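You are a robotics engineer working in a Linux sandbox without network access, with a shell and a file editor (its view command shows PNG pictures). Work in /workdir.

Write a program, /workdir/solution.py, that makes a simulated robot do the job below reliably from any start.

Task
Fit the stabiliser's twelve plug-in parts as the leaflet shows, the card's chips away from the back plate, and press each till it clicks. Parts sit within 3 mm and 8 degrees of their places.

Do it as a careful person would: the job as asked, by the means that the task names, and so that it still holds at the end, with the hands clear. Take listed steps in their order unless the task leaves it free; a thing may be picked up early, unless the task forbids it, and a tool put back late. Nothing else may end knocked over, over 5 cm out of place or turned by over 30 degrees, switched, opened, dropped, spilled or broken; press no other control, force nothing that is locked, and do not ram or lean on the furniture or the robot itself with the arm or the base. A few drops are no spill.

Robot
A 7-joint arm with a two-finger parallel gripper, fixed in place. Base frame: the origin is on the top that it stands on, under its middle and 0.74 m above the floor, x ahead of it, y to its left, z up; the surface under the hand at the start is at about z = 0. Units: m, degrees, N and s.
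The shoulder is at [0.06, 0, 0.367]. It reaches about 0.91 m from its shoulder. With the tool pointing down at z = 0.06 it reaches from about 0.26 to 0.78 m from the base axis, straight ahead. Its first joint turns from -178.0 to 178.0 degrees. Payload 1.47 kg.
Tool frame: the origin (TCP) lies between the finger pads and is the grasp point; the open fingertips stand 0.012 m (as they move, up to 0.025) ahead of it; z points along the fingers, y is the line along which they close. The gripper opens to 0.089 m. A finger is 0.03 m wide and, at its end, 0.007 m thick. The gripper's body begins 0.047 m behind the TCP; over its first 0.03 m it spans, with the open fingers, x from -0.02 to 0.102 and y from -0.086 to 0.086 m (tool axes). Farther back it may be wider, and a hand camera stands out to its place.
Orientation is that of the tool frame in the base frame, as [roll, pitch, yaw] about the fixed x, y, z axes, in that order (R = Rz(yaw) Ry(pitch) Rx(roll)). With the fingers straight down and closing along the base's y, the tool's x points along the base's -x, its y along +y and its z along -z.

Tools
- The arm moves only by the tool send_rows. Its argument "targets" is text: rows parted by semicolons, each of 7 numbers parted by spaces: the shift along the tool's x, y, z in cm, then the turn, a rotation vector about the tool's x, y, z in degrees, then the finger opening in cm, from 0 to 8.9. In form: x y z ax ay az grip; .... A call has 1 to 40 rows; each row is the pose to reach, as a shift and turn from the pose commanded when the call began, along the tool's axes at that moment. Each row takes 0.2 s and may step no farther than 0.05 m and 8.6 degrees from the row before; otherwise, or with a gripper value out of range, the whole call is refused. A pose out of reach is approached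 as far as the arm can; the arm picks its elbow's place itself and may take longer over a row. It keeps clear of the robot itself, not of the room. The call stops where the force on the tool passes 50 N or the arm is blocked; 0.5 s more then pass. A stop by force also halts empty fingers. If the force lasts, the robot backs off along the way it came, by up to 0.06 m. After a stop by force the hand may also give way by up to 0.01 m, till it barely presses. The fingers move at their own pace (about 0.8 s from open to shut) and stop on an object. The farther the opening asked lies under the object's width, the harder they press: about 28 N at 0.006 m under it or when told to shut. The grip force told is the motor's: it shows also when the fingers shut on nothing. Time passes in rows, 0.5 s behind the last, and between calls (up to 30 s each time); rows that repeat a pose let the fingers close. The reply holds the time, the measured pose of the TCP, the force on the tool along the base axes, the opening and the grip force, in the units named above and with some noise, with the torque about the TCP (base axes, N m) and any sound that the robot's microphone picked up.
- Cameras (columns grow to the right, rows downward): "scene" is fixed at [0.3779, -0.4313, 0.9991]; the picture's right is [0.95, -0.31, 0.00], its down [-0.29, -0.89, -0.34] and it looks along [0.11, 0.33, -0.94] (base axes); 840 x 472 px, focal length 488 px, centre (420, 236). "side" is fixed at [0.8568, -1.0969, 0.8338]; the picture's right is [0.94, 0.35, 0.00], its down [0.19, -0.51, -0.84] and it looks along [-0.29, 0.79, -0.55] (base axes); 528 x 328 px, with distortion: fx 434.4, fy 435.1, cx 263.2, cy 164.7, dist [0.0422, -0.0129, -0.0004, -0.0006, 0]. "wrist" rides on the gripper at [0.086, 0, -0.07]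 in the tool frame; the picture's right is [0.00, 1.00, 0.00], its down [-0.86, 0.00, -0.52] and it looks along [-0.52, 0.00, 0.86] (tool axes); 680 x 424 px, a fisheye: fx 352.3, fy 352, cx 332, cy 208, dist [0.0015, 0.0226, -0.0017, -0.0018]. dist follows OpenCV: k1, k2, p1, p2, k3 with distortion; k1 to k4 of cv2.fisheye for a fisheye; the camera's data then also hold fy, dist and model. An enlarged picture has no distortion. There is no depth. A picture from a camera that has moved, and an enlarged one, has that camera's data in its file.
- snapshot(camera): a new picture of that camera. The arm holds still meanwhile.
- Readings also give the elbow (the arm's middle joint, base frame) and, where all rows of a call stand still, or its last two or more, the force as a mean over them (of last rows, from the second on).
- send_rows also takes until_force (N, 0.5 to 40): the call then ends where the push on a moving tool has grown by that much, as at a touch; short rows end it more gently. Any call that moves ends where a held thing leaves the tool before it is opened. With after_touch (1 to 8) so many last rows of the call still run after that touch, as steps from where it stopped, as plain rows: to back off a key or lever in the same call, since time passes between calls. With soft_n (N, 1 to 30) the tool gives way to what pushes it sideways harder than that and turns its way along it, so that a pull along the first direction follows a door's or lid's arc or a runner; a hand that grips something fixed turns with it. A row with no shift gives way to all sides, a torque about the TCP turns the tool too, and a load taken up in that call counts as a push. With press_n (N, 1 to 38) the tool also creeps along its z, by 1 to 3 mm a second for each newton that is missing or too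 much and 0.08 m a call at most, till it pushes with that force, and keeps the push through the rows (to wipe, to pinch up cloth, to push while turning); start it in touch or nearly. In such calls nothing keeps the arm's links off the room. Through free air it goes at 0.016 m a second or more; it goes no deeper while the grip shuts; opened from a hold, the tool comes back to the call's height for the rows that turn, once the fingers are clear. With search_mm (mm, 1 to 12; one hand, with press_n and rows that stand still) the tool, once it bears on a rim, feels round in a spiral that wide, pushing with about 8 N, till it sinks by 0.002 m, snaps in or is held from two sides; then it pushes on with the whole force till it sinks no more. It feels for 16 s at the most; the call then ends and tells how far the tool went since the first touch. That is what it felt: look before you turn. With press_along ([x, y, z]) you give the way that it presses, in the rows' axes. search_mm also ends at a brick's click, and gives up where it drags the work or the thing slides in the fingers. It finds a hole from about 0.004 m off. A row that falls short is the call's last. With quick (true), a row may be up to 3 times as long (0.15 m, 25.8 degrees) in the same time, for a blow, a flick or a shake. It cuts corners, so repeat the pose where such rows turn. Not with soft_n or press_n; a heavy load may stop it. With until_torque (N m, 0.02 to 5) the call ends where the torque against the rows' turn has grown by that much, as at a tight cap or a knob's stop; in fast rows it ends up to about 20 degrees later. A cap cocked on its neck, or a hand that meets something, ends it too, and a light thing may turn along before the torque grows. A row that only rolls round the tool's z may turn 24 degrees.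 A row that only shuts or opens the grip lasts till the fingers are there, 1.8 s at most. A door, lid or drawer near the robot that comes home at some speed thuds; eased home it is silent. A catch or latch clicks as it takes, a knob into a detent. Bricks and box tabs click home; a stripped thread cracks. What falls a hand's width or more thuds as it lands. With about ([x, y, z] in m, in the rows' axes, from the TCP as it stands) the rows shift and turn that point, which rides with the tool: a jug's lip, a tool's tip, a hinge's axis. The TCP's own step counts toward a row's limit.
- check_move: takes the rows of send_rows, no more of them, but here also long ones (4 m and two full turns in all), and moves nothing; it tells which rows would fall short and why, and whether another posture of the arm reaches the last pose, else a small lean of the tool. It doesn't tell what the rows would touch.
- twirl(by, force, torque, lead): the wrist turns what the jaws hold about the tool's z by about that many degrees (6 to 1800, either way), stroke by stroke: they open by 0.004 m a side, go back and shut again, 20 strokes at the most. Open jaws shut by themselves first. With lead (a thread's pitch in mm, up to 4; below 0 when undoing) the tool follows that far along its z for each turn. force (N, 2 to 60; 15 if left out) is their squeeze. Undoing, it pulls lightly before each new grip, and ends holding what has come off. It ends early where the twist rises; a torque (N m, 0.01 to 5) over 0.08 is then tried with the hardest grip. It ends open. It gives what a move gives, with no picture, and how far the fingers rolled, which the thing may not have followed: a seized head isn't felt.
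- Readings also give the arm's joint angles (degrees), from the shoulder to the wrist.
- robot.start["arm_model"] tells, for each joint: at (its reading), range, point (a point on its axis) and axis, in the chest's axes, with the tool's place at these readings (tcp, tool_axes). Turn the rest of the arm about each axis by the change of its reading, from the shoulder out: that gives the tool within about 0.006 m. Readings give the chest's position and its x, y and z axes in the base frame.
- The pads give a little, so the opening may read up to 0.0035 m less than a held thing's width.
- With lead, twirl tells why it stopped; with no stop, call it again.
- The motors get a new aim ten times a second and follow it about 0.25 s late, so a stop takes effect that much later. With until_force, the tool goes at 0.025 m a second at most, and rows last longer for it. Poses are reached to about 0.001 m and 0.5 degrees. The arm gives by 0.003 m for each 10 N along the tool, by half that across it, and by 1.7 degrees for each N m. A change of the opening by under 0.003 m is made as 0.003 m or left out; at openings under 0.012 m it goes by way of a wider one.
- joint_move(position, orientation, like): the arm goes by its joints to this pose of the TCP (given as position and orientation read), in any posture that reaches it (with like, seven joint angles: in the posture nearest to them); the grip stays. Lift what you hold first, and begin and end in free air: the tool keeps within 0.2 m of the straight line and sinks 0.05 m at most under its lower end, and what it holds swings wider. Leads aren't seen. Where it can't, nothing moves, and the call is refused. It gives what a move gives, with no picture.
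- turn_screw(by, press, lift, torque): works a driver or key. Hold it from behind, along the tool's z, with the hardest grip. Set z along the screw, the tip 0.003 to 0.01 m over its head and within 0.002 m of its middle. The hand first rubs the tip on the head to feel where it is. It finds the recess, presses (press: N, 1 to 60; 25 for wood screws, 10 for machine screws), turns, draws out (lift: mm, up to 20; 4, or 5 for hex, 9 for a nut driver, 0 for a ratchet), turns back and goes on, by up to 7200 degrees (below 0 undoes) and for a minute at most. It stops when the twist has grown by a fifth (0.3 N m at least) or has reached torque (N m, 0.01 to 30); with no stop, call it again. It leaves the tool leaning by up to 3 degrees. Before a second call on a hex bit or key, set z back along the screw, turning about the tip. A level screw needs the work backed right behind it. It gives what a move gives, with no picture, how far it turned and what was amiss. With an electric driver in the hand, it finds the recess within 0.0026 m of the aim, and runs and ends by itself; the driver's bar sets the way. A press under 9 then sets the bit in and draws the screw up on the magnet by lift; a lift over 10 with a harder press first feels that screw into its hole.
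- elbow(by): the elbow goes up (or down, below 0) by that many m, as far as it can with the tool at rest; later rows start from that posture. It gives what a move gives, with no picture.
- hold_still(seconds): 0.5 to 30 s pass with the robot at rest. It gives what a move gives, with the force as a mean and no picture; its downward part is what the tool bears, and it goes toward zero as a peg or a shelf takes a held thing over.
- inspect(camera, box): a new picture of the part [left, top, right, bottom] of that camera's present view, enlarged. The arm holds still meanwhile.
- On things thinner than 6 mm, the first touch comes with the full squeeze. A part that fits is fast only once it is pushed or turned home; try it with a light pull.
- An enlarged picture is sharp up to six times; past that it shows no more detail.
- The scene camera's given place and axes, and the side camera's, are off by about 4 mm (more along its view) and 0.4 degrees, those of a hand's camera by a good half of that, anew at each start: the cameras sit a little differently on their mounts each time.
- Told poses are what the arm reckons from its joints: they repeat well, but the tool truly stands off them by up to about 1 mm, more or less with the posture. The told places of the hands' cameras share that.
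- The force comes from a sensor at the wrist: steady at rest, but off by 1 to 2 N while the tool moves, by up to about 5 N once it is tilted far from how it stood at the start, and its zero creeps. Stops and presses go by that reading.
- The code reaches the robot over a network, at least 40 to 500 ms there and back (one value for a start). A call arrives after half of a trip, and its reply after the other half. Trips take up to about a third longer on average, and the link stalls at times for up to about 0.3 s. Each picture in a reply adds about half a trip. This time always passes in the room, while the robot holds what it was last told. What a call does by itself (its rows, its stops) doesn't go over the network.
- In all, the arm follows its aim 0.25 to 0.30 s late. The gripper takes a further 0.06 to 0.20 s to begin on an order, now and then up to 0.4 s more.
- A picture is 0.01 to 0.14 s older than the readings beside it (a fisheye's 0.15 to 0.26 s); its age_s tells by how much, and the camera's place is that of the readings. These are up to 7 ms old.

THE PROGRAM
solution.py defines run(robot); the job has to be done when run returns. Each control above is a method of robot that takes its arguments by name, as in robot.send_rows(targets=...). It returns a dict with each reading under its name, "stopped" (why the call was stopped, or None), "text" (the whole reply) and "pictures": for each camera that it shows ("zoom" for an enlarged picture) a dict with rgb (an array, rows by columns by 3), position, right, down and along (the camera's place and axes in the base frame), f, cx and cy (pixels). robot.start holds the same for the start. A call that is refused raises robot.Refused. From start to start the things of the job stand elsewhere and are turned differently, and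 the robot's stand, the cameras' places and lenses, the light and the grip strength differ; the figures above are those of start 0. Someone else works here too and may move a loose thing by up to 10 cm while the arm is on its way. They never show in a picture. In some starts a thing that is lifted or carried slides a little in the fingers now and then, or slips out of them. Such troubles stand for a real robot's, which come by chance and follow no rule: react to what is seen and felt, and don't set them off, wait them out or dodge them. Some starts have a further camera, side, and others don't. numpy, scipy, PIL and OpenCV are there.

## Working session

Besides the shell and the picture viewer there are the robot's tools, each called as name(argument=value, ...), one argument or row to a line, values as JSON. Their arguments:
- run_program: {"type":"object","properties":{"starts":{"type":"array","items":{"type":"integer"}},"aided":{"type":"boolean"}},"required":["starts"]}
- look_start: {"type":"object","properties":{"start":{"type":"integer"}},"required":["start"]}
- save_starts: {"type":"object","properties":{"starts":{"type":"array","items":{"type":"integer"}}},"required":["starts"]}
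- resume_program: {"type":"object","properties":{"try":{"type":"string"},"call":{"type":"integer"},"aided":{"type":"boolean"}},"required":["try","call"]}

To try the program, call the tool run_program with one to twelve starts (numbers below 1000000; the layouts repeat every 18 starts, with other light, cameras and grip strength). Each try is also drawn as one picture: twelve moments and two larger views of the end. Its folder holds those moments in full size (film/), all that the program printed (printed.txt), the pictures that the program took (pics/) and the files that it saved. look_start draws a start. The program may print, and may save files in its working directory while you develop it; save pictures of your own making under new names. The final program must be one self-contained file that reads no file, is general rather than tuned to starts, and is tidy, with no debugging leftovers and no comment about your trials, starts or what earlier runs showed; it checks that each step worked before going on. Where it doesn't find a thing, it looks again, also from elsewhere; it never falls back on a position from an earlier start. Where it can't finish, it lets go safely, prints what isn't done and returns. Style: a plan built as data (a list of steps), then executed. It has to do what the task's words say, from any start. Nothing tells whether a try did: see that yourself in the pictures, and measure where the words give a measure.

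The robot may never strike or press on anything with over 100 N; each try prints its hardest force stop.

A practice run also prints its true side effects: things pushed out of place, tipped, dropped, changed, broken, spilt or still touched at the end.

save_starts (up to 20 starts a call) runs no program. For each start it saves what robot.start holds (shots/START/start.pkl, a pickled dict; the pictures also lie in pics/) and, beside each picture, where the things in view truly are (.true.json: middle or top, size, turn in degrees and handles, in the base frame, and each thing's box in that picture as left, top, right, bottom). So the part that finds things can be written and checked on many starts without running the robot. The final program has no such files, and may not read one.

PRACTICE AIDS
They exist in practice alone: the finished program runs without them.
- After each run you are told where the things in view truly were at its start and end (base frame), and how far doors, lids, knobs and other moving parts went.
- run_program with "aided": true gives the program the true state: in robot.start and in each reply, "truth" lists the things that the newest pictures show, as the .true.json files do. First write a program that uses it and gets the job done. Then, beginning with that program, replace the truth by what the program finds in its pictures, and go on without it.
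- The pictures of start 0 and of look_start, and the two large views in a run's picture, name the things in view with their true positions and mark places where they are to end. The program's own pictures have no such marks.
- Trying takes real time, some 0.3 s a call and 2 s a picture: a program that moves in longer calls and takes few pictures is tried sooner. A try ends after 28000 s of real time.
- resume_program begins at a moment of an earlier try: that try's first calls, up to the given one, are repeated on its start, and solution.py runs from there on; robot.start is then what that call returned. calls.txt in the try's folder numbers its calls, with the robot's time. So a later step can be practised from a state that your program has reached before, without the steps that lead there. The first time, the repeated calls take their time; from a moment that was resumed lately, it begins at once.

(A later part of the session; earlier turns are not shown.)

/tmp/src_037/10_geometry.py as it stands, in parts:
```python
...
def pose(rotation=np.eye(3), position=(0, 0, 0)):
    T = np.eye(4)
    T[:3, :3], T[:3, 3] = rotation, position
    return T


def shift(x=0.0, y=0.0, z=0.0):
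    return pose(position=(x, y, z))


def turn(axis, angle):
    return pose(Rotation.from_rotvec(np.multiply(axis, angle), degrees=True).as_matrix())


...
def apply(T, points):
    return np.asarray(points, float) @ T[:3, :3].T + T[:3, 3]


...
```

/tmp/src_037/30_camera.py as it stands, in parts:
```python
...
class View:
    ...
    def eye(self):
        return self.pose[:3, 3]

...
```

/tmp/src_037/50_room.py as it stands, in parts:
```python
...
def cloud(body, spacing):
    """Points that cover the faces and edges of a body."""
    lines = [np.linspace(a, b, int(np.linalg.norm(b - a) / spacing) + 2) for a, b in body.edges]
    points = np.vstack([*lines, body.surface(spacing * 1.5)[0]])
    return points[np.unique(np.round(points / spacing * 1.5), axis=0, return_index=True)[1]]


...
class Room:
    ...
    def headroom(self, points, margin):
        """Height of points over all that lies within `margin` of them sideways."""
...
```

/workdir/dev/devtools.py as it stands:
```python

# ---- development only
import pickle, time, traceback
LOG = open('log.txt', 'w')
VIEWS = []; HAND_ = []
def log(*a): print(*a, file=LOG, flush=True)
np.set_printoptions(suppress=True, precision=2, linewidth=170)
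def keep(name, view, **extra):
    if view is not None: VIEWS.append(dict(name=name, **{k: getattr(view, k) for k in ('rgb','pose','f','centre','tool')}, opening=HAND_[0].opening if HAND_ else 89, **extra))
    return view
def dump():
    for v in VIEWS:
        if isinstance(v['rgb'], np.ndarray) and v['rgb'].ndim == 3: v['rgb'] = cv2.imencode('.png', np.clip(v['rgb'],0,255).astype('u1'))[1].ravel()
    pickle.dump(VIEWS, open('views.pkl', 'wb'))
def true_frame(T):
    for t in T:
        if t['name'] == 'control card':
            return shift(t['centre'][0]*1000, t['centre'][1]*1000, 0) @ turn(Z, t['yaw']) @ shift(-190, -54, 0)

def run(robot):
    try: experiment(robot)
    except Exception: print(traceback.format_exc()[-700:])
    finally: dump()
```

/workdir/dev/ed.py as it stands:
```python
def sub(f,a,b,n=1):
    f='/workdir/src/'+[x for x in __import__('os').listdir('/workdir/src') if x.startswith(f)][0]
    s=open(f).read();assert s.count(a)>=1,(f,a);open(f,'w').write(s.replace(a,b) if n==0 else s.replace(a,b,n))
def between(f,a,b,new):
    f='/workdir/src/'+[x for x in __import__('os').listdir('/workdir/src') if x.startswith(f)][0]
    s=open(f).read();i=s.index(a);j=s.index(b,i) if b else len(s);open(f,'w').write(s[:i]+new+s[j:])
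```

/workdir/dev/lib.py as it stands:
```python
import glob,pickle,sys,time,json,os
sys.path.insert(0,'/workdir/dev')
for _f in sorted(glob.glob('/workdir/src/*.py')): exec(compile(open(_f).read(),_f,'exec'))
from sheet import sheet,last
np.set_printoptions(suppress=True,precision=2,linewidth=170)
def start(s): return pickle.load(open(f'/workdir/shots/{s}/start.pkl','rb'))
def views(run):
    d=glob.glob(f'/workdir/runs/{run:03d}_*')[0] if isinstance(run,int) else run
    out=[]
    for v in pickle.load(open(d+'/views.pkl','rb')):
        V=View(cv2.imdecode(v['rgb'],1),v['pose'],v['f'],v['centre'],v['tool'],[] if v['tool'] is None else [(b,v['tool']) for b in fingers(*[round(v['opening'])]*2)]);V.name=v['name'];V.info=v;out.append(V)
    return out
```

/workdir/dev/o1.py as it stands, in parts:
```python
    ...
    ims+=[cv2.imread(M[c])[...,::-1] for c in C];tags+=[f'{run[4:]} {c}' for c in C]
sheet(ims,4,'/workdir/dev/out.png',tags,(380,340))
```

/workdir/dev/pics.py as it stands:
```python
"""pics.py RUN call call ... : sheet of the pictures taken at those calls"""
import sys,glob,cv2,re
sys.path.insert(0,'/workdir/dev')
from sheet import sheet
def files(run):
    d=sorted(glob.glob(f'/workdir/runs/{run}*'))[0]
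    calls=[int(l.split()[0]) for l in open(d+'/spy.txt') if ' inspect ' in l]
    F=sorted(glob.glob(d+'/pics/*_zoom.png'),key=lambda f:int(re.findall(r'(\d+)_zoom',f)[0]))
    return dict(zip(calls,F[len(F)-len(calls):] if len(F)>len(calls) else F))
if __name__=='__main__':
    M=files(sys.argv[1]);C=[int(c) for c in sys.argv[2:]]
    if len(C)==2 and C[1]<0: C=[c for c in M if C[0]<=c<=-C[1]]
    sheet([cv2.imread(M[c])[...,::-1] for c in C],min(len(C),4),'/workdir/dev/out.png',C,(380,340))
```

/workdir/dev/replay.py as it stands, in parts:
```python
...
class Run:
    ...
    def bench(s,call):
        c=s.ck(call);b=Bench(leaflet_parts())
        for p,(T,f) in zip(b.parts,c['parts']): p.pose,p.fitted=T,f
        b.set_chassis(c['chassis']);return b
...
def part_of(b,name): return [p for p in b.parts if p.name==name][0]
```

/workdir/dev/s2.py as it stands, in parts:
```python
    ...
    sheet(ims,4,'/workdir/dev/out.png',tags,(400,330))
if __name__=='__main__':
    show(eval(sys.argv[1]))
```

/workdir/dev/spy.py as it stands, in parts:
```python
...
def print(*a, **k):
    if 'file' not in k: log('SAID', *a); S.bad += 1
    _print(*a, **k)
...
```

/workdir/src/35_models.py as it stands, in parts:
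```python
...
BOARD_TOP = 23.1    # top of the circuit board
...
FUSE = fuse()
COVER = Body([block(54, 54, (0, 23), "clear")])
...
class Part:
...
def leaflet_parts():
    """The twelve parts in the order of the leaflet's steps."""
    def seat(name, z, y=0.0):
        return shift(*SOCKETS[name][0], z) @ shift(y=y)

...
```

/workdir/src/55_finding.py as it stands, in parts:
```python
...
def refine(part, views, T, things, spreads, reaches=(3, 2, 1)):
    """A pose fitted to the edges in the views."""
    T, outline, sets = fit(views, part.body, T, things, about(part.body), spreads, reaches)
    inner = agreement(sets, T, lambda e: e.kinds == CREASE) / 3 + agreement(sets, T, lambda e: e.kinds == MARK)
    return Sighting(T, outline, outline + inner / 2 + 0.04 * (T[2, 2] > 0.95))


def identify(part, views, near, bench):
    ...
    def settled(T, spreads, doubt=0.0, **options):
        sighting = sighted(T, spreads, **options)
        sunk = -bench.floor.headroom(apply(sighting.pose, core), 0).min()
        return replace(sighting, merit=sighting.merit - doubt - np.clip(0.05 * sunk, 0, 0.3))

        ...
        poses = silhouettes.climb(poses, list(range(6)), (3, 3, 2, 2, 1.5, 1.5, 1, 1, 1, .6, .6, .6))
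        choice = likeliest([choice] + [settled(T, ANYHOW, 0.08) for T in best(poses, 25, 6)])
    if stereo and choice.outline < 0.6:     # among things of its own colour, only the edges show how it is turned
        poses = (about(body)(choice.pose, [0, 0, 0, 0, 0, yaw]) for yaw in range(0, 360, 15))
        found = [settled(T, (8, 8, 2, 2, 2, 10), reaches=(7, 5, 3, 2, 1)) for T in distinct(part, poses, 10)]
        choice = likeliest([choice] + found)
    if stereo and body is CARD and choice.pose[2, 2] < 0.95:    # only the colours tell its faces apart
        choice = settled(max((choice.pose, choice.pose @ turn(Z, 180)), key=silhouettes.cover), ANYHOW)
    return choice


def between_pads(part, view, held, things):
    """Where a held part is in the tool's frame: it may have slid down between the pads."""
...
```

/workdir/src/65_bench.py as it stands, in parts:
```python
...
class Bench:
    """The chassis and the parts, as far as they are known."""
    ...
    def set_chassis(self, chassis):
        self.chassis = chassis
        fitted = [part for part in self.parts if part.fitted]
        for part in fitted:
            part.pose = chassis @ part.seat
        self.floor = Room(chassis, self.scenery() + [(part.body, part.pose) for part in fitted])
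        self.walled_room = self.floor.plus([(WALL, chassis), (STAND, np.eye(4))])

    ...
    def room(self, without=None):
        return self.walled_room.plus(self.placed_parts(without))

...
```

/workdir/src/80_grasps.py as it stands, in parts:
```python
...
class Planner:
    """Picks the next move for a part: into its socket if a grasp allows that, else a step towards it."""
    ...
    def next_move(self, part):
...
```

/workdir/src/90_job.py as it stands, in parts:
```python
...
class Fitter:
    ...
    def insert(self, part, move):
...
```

```bash
cd /workdir/dev && cat > /tmp/e.py <<'E'
import sys; sys.path.insert(0,'/workdir/dev')
from ed import *
sub('55','sunk = -bench.floor.headroom(apply(sighting.pose, core), 0).min()','sunk = -np.percentile(bench.floor.headroom(apply(sighting.pose, core), 0), 5)')
sub('55','0.04 * (T[2, 2] > 0.95))','0.04 * max(T[2, 2], 0))')
E
python3 /tmp/e.py; (timeout 3000 python3 -u r2.py 0 2 '037*' '039*' > /tmp/r2a.txt 2>&1 &) ; timeout 570 python3 -u r2.py 1 2 '037*' '039*' > /tmp/r2b.txt 2>&1; cat /tmp/r2a.txt /tmp/r2b.txt | cut -c1-150
```

```text
037_start0 [161, 164] orange relay 0.77/0.83/0.42 [ 9 -4  0] [-9  4  0] err [-0.  -0.3  0.5] was 0.83/0.96/0.28
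037_start10 [547, 550] fuse cover 0.69/0.76/0.32 [ 0  4 -9] [4 0 9] err [-1.7 -0.7 -2.2] was 0.72/0.79/0.27
037_start10 [565, 568] fuse cover 0.75/0.81/0.30 [ 0  4 -9] [4 0 9] err [-0.1 -0.5 -0.2] was 0.78/0.80/0.30
037_start10 [593, 597] fuse cover 0.80/0.87/0.26 [ 0  4 -9] [4 0 9] err [-0.  -0.6 -0.6] was 0.81/0.85/0.27
037_start10 [641, 644] fuse cover 0.87/0.77/-0.05 [ 0  1 10] [ 0  0 10] err [-0.2  0.1 -0.4] was 0.52/0.78/-0.07
037_start10 [659, 662] fuse cover 0.53/0.74/-0.07 [ 0  0 10] [ 0  0 10] err [ 0.2  2.5 -1.4] was 0.54/0.76/-0.04
037_start7 [498, 501] fuse cover 0.77/0.83/0.39 [0 5 9] [ 5  0 -8] err [-0.5  0.1 -1.6] was 0.75/0.83/0.38
037_start7 [545, 548] fuse cover 0.66/0.84/0.92 [ 0  0 10] [ 0  0 10] err [-1.2  0.8 -1.4] was 0.68/0.88/0.91
037_start7 [947, 950] pilot lamp 0.71/0.87/0.33 [-10   0   0] [ 0 10  0] err [-0.9  1.2  0.1] was 0.67/0.82/0.34
039_start0 [268, 271] rear fuse 0.57/1.03/0.43 [ 0  0 10] [ 0  0 10] err [ 8.2 -7.8 -0.8] was 0.57/1.03/-0.11
039_start0 [386, 389] fuse cover 0.73/0.81/0.93 [ 2  2 10] [ 2  2 10] err [-0.9  0.1 -1.7] was 0.73/0.91/0.91
039_start0 [486, 490] fuse cover 0.72/0.82/-0.06 [ 0  1 10] [-1  0 10] err [ 0.9  0.5 -1.2] was 0.76/0.88/-0.07
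039_start0 [547, 551] fuse cover 0.76/0.86/-0.03 [ 0  1 10] [ 0  1 10] err [ 0.4 -0.5 -0.1] was 0.73/0.78/-0.03
039_start0 [627, 630] fuse cover 0.67/0.89/0.03 [ 0  0 10] [ 0  0 10] err [ 2.1 -0.3 -3.3] was 0.67/0.89/0.03
039_start0 [644, 647] fuse cover 0.88/0.80/0.11 [-2  0 10] [ 0  0 10] err [ 0.2 -0.4 -1.1] was 0.56/0.78/0.01
n 216 doubtful 15 time 1.216082427236769
037_start1 [755, 759] fuse cover 0.64/0.70/0.20 [-1  3  9] [3 2 9] err [-1.1 -0.6 -2.7] was 0.74/0.70/0.21
039_start1 [437, 440] front fuse 0.70/1.00/0.49 [ 5 -4 -7] [-4 -2 -9] err [-1.4 -0.1 -3.3] was 0.62/1.12/0.48
039_start13 [70, 74] blue relay 0.71/0.87/0.60 [ 0  0 10] [ 0  0 10] err [-0.8  1.2 -0.2] was 0.74/0.92/0.57
039_start13 [159, 162] black relay 0.72/0.85/0.87 [-10   0   0] [-10   0   0] err [-1.3  0.6 -0. ] was 0.71/0.84/0.31
039_start13 [281, 284] front fuse 0.42/0.76/0.12 [ 2 10 -2] [-8  1 -5] err [-13.   -1.3   2.1] was 0.73/0.95/0.13
039_start13 [746, 750] heat sink 0.46/0.86/-0.06 [-10   1   0] [  0   0 -10] err [ 0.7 -0.8 -1.2] was 0.63/1.04/0.16
039_start6 [200, 203] black relay 0.75/0.88/0.90 [-10   0   0] [-10   0   0] err [ 1.4  0.1 -0.2] was 0.80/0.92/0.85
039_start6 [907, 910] pilot lamp 0.70/0.86/0.33 [ 0 10  0] [ 0 10  0] err [ 0.5 -0.5 -0.2] was 0.73/0.90/0.33
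039_start6 [933, 936] pilot lamp 0.72/0.88/0.46 [ 0 10  0] [ 0 10  0] err [ 0.4 -0.4 -0.5] was 0.74/0.89/0.45
039_start9 [267, 271] black relay 0.66/0.80/0.10 [ 0 10  0] [ 0 10  0] err [-0.6 -0.8  0.2] was 0.63/0.77/0.09
n 253 doubtful 10 time 1.3624369570389097
```

```bash
cd /workdir/dev && cat > /tmp/e.py <<'E'
import sys; sys.path.insert(0,'/workdir/dev')
from ed import *
sub('55','''    return choice


def between_pads''','''    if body is COVER and choice.pose[2, 2] < -0.3:      # it looks the same either way up, and is too flat to turn over
        choice.pose = choice.pose @ shift(*2 * body.middle) @ turn(X, 180)
    return choice


def between_pads''')
E
python3 /tmp/e.py; cat > g1.py <<'E'
"""how many random in-chassis poses of a part have a grasp: g1.py NAME N variant"""
from replay import *
np.set_printoptions(suppress=True,precision=0,linewidth=200)
arm=Run('039_start6').arm()
CH=[(539,-83,-45),(539,-154,-45),(390,322,0),(440,272,0),(490,272,0),(510,-272,180),(482,239,-135),(490,222,0),(440,322,0),(490,322,0)]
def case(name,seed):
    r=np.random.default_rng(seed);x,y,a=CH[r.integers(len(CH))];b=Bench(leaflet_parts());p=part_of(b,name);i=b.parts.index(p)
    for q in b.parts[:i]: q.fitted=True
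    b.set_chassis(shift(x,y)@turn(Z,a));room=b.room()
    while True:
        rest=[turn(Y,-90),turn(Y,-90)@turn(Z,90),np.eye(4)][r.choice(3,p=[.4,.4,.2]) if p.body is not FUSE else 2]
        if p.name=='heat sink' and abs(rest[2,0])>.9: continue
        T=turn(Z,r.uniform(0,360))@rest;c=np.r_[p.seat[:2,3]+r.normal(0,25,2)+[0,-15],0]
        T=b.chassis@shift(*c-apply(T,p.body.middle)*[1,1,0])@T;pts=apply(T,cloud(p.body,2))
        T=shift(z=BOARD_TOP+.1-pts[:,2].min())@T
        if c[1]<-88 or room.headroom(apply(T,cloud(p.body,2)),0).min()<-.1: continue
        p.pose=T;return b,p
if __name__=='__main__':
  name=sys.argv[1];res=[]
  for seed in range(int(sys.argv[2])):
    b,p=case(name,seed);P=Planner(arm,b);exec(sys.argv[3])
    m=P.next_move(p);res.append(m.kind[0] if m else '-')
  print(name,sys.argv[3],''.join(res),res.count('-'))
E
(timeout 570 python3 g1.py 'pilot lamp' 40 'pass'; timeout 570 python3 g1.py 'pilot lamp' 40 'p.widths={1:16,2:25}' )& (timeout 570 python3 g1.py 'pilot lamp' 40 'P.SPACINGS+=((3.5,0,4),)';timeout 570 python3 g1.py 'pilot lamp' 40 'P.SPACINGS+=((3.5,0,4),);p.widths={1:16,2:25}'); wait
```

```text
pilot lamp pass u--susuu----ss-ss----uus----uuu---s-u--s 21
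pilot lamp P.SPACINGS+=((3.5,0,4),) u--sussu----ss-ss----uus----sus--ls-s--s 20
pilot lamp p.widths={1:16,2:25} u--susuu----ss-ss----uus----uuu---s-u--s 21
pilot lamp P.SPACINGS+=((3.5,0,4),);p.widths={1:16,2:25} u--sussu----ss-ss----uus----sus--ls-s--s 20
```

```bash
cd /workdir && ls src dev && wc -l src/*.py && cat dev/build.sh dev/mk.sh && cat dev/spy.py dev/drop2.py
```

```text
dev:
a1.py
a2.py
ba0.pkl
ba0.py
ba1.py
base.py
build.sh
c1.py
c2.py
cmp.py
col.py
data.pkl
data.py
devtools.py
drop.py
drop2.py
e1.py
e2.py
e3.py
e4.py
ed.py
f1.py
f2.py
f3.py
f4.py
f5.py
g1.py
h1.py
h2.py
kin0.py
lib.py
mk.sh
mont.py
n1.py
n2.py
n3.py
o1.py
o2.py
o3.py
o4.py
ortho.py
out.png
out2.png
p1.py
p2.py
p3.py
p3a.txt
p3b.txt
p4.py
p5.py
parts.pkl
pics.py
pm.py
r1.py
r1_new.txt
r1_old.txt
r2.py
replay.py
s1.py
s2.py
s3.py
sheet.py
show.sh
slips.py
spy.py
t1.py
t10.py
t11.py
t12.py
t13.py
t14.py
t15.py
t16.py
t17.py
t18.py
t2.py
t3.py
t4.py
t5.py
t6.py
t7.py
t8.py
t9.py
tab.py
truth.py
v1.py
v2.py

src:
10_geometry.py
20_arm.py
30_camera.py
31_colours.py
32_solids.py
35_models.py
40_edges.py
45_search.py
50_room.py
55_finding.py
60_hand.py
65_bench.py
70_eyes.py
80_grasps.py
90_job.py
99_run.py
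    71 src/10_geometry.py
    93 src/20_arm.py
    55 src/30_camera.py
    42 src/31_colours.py
   115 src/32_solids.py
   183 src/35_models.py
   160 src/40_edges.py
    83 src/45_search.py
    70 src/50_room.py
   235 src/55_finding.py
   218 src/60_hand.py
    71 src/65_bench.py
   271 src/70_eyes.py
   270 src/80_grasps.py
   193 src/90_job.py
    30 src/99_run.py
  2160 total
#!/bin/bash
cd /workdir
if [ -n "$1" ]; then cat $(ls src/*.py | grep -v 99_) dev/devtools.py "$@" > solution.py; else cat src/*.py > solution.py; fi
python3 -c "import ast;ast.parse(open('solution.py').read())"
#!/bin/bash
# mk.sh [run_dir call [steps]] : spied build, optionally resuming from a checkpoint
cd /workdir
cat src/*.py dev/spy.py > solution.py
if [ -n "$1" ]; then echo "RESUME='/workdir/runs/$1/ck$2.pkl'; STEPS=${3:-99}" >> solution.py; ls runs/$1/ck$2.pkl; else echo "RESUME=None; STEPS=99" >> solution.py; fi
[ -n "$EXTRA" ] && cat $EXTRA >> solution.py
python3 -c "import ast;ast.parse(open('solution.py').read())"

# ---- development only: logging and checkpoints around the real program
import pickle, time, traceback, os
LIMIT = 3
LOG = open('log.txt', 'w'); CALLS = open('spy.txt', 'w')
np.set_printoptions(suppress=True, precision=1, linewidth=200)
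class S: n = 0; t = 0; truth = None; F = None; views = []; last = None; sightings = []; bad = 0
def log(*a): print(f'{S.n:4d}', *a, file=LOG, flush=True)
class Spy:
    def __init__(self, robot): self._r = robot; self.start = robot.start; self.Refused = robot.Refused
    def __getattr__(self, name):
        def call(**k):
            S.n += 1
            if S.bad > LIMIT or time.time() - S.t > 3000: raise RuntimeError('dev limit')
            try: r = getattr(self._r, name)(**k)
            except self.Refused as e: log('REFUSED', name, e); raise
            if 'truth' in r: S.truth = r['truth']
            S.last = r
            if 'position' not in r: print(S.n, name, k, file=CALLS, flush=True); return r
            o = {a: b for a, b in k.items() if a not in ('targets', 'press_along', 'position', 'orientation', 'like')}
            line = f"{name} {k['targets'].count(';')+1 if 'targets' in k else ''} {o} t={r.get('time_s')} p={np.array(r['position'])*1000} F={r['wrist_force']} w={r['width']*1000:.1f}/{r['grip_force']} {r.get('heard','')} {str(r['stopped'] or '').split('; the comm')[0]} {r.get('the tool went since the first touch','')}"
            print(S.n, line, 'q=%s' % np.round(r['joint angles']).astype(int), file=CALLS, flush=True)
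            if 'heard' in r or 'press_n' in k or (r['stopped'] and 'until_force' not in k): log('   *', line[line.index(' F='):].replace('stopped in row 8: it sank and bears again, or is held from two sides', 'sank'))
            return r
        return call
def spy(cls, name, after=None, before=None):
    f = getattr(cls, name)
    def g(self, *a, **k):
        b = before(self, *a, **k) if before else None
        r = f(self, *a, **k)
        if after: after(self, r, b, *a, **k)
        return r
    setattr(cls, name, g)
def true_place(part, near):
    if not S.truth: return ''
    c = [np.array(t['centre']) * 1000 for t in S.truth if t['name'] == part.name or 'cartr' in t['name'] and part.name.endswith('fuse')]
    return 'truth-est %s' % (min(c, key=lambda p: np.linalg.norm(p - near)) - near) if c else ''
def local(p): return apply(inv(S.F.bench.chassis), p)
_refine = refine
def refine(*a, **k):
    S.sighting = _refine(*a, **k); S.sightings.append(S.sighting); return S.sighting
_identify = identify
def identify(part, views, near, bench):
    s = _identify(part, views, near, bench)
    if views[0].tool is not None: S.ident = getattr(S, 'ident', []) + ['%.2f/%.2f/%.2f' % (s.outline, s.merit, s.cover)]
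    return s
def checkpoint(F, part):
    h = F.hand
    pickle.dump(dict(n=S.n, err=h.camera_error, gains=h.gains, told=h.told_mount, arm=h.arm.__dict__, aim=h.aim, grip=h.grip, chassis=F.bench.chassis,
                     lenses={k: {a: (b if a != 'rgb' else np.zeros(b.shape[:2] + (0,))) for a, b in v.items()} for k, v in h.lenses.items()},
                     parts=[(p.pose, p.fitted) for p in F.bench.parts]), open(f'ck{S.n}.pkl', 'wb'))
def _study(self, r, b, part):
    S.bad += not r
    log(' study', r, S.ident, 'at', local(part.place), 'up', (part.pose[2, :3] * 10).round().astype(int), true_place(part, part.place)); S.ident = []
S.ident = []
spy(Eyes, 'locate', before=lambda self, part: (checkpoint(S.F, part), log(part.name.upper(), 'real %d' % (time.time() - S.t)), setattr(S, 'ident', [])))
spy(Eyes, 'study', _study)
spy(Eyes, 'survey', lambda self, r, b: log(' survey; missing', [p.name for p in self.bench.parts if p.pose is None]))
spy(Eyes, 'sweep', lambda self, r, b: log(' sweep; missing', [p.name for p in self.bench.parts if p.pose is None]))
def _lean(T): return round(np.degrees(np.arccos(np.clip(-T[2, 2], -1, 1))) * np.sign(T[2, 0] + 1e-3))
spy(Planner, 'nudge', lambda self, r, b, p: log(' nudge', local(apply(r[0], [0, 0, tip(0)])), r[1] @ S.F.bench.chassis[:3, :3]))
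spy(Planner, 'next_move', lambda self, m, b, p: m and log(' move', m.kind, 'cost %.1f' % m.cost, 'w', m.width, round(m.take_opening - m.width), round(m.leave_opening - m.width),
    'lean', _lean(p.pose @ m.spin @ m.grasp), _lean(m.target @ m.grasp), 'tip', apply(m.grasp, [0, 0, tip(m.width)])))
spy(Eyes, 'glance', lambda self, r, b, p: log(' glance %.2f' % S.sighting.outline, p.place - b), lambda self, p: p.place)
spy(Fitter, 'pick', lambda self, r, b, p, m: log(' picked %.1f %.0fN' % (self.hand.opening, self.hand.squeeze)))
def _in_hand(self, r, b, p, held):
    m = p.body.middle
    log(' in hand', apply(r, m) - apply(held, m), true_place(p, apply(self.hand.pose @ r, m)))
spy(Hand, 'swing', lambda self, r, b, t, j, *a: log(' swing', r, b.round(), '->', self.joints.round()) if not r or np.abs(j - self.joints).max() > 10 else None, lambda self, *a: self.joints)
def _glide(self, target, q, *a):
    flips = np.abs(q[:, 5]).min() < 12 and np.abs(q[:, 4]).max() > 25
    try: _g(self, target, q, *a)
    except FellShort: log(' glide short', flips, q[0].round(), '->', q[-1].round(), self.joints.round()); raise
    if flips: log(' flip', 'ok' if np.abs(q[-1] - self.joints).max() < 40 else 'astray', q[0].round(), '->', q[-1].round(), self.joints.round())
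_g = Hand.glide; Hand.glide = _glide
spy(Eyes, 'in_hand', _in_hand, lambda *a: len(S.sightings))
spy(Eyes, 'socket', lambda self, r, b, p, held: log(' socket', untwist(inv(self.bench.chassis) @ r)))
spy(Eyes, 'seated', lambda self, r, b, p, **k: log(' seated', r, '%.2f' % S.sighting.outline, untwist(inv(p.pose) @ S.sighting.pose), true_place(p, p.place)))
spy(Fitter, 'release', before=lambda self, p, o: log(' release; off seat' if np.linalg.norm(local((self.hand.pose @ self.held)[:3, 3]) - p.seat[:3, 3]) < 30 else ' release; at',
    local((self.hand.pose @ self.held)[:3, 3]) - p.seat[:3, 3], self.hand.force))
spy(Fitter, 'confirm', lambda *a: setattr(S, 'bad', 0))
spy(Fitter, 'press_home', before=lambda self, p: log(' press home'))
_print = print
def print(*a, **k):
    if 'file' not in k: log('SAID', *a); S.bad += 1
    _print(*a, **k)
_init = Fitter.__init__
def init(self, robot, parts):
    if RESUME:
        c = pickle.load(open(RESUME, 'rb')); robot.start = dict(robot.start, pictures=c['lenses']); S.n = c['n']
    _init(self, robot, parts); S.F = self
    if RESUME:
        h = self.hand; h.camera_error, h.gains, h.told_mount, h.aim, h.grip = c['err'], c['gains'], c['told'], c['aim'], c['grip']; h.arm.__dict__.update(c['arm'])
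        for p, (T, f) in zip(parts, c['parts']): p.pose, p.fitted = T, f
        self.bench.set_chassis(c['chassis'])
Fitter.__init__ = init
ONLY = None
def lenient(action):
    def f():
        try: action()
        except RuntimeError as e:
            if time.time() - S.t > 3000: raise
            log('GAVE UP'); S.bad = 0; S.F.let_go(action.args[0])
    return f
_plan = make_plan
def make_plan(fitter, parts):
    plan = _plan(fitter, parts)
    if ONLY: plan = plan[:2] + [plan[2 + i] for i in ONLY] + plan[14:]
    if RESUME: plan = [s for s in plan[2:] if not any(p.fitted and p.name in s[0] for p in parts)]
    if ONLY: plan = [(n, lenient(a)) for n, a in plan]
    return plan[:STEPS]
_run = run
def run(robot):
    S.t = time.time(); import signal; signal.alarm(3100)
    try: _run(Spy(robot))
    except Exception as e: log(traceback.format_exc() if 'dev limit' not in str(e) else e); _print(traceback.format_exc()[-200:])
    log('END real %d' % (time.time() - S.t))

# practice harness: let go of parts somewhere on their way to the socket
LIMIT = 7
ONLY = list(range(12))
_insert = Fitter.insert
DONE = set()
def insert(self, p, move):
    hand = self.hand
    if not hasattr(S, 'rng'):
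        S.rng = np.random.default_rng(int(abs(hand.lenses['scene']['position'][0]) * 1e4) + SALT)
        S.which = set(S.rng.choice(CANDIDATES, COUNT, replace=False))
    if self.bench.parts.index(p) in S.which and p not in DONE:
        DONE.add(p)
        here = local((hand.pose @ self.held)[:3, 3]); goal = p.seat[:3, 3]
        way = unit((here - goal) * [1, 1, 0])
        at = goal + way * S.rng.uniform(5, 70)
        spin = pose((inv(self.bench.chassis @ p.seat) @ move.target)[:3, :3])
        T = self.bench.chassis @ shift(at[0], at[1], 0) @ spin
        pts = apply(T, cloud(p.body, 4)); T = shift(z=16 - self.bench.room().headroom(pts, 12).min()) @ T
        log(' DROP', local(T[:3, 3]))
        self.carry(p, T); self.held = None; p.pose = None
        hand.fingers(hand.opening + 12); S.bad = 0
        raise Dropped('drop')
    _insert(self, p, move)
Fitter.insert = insert
```

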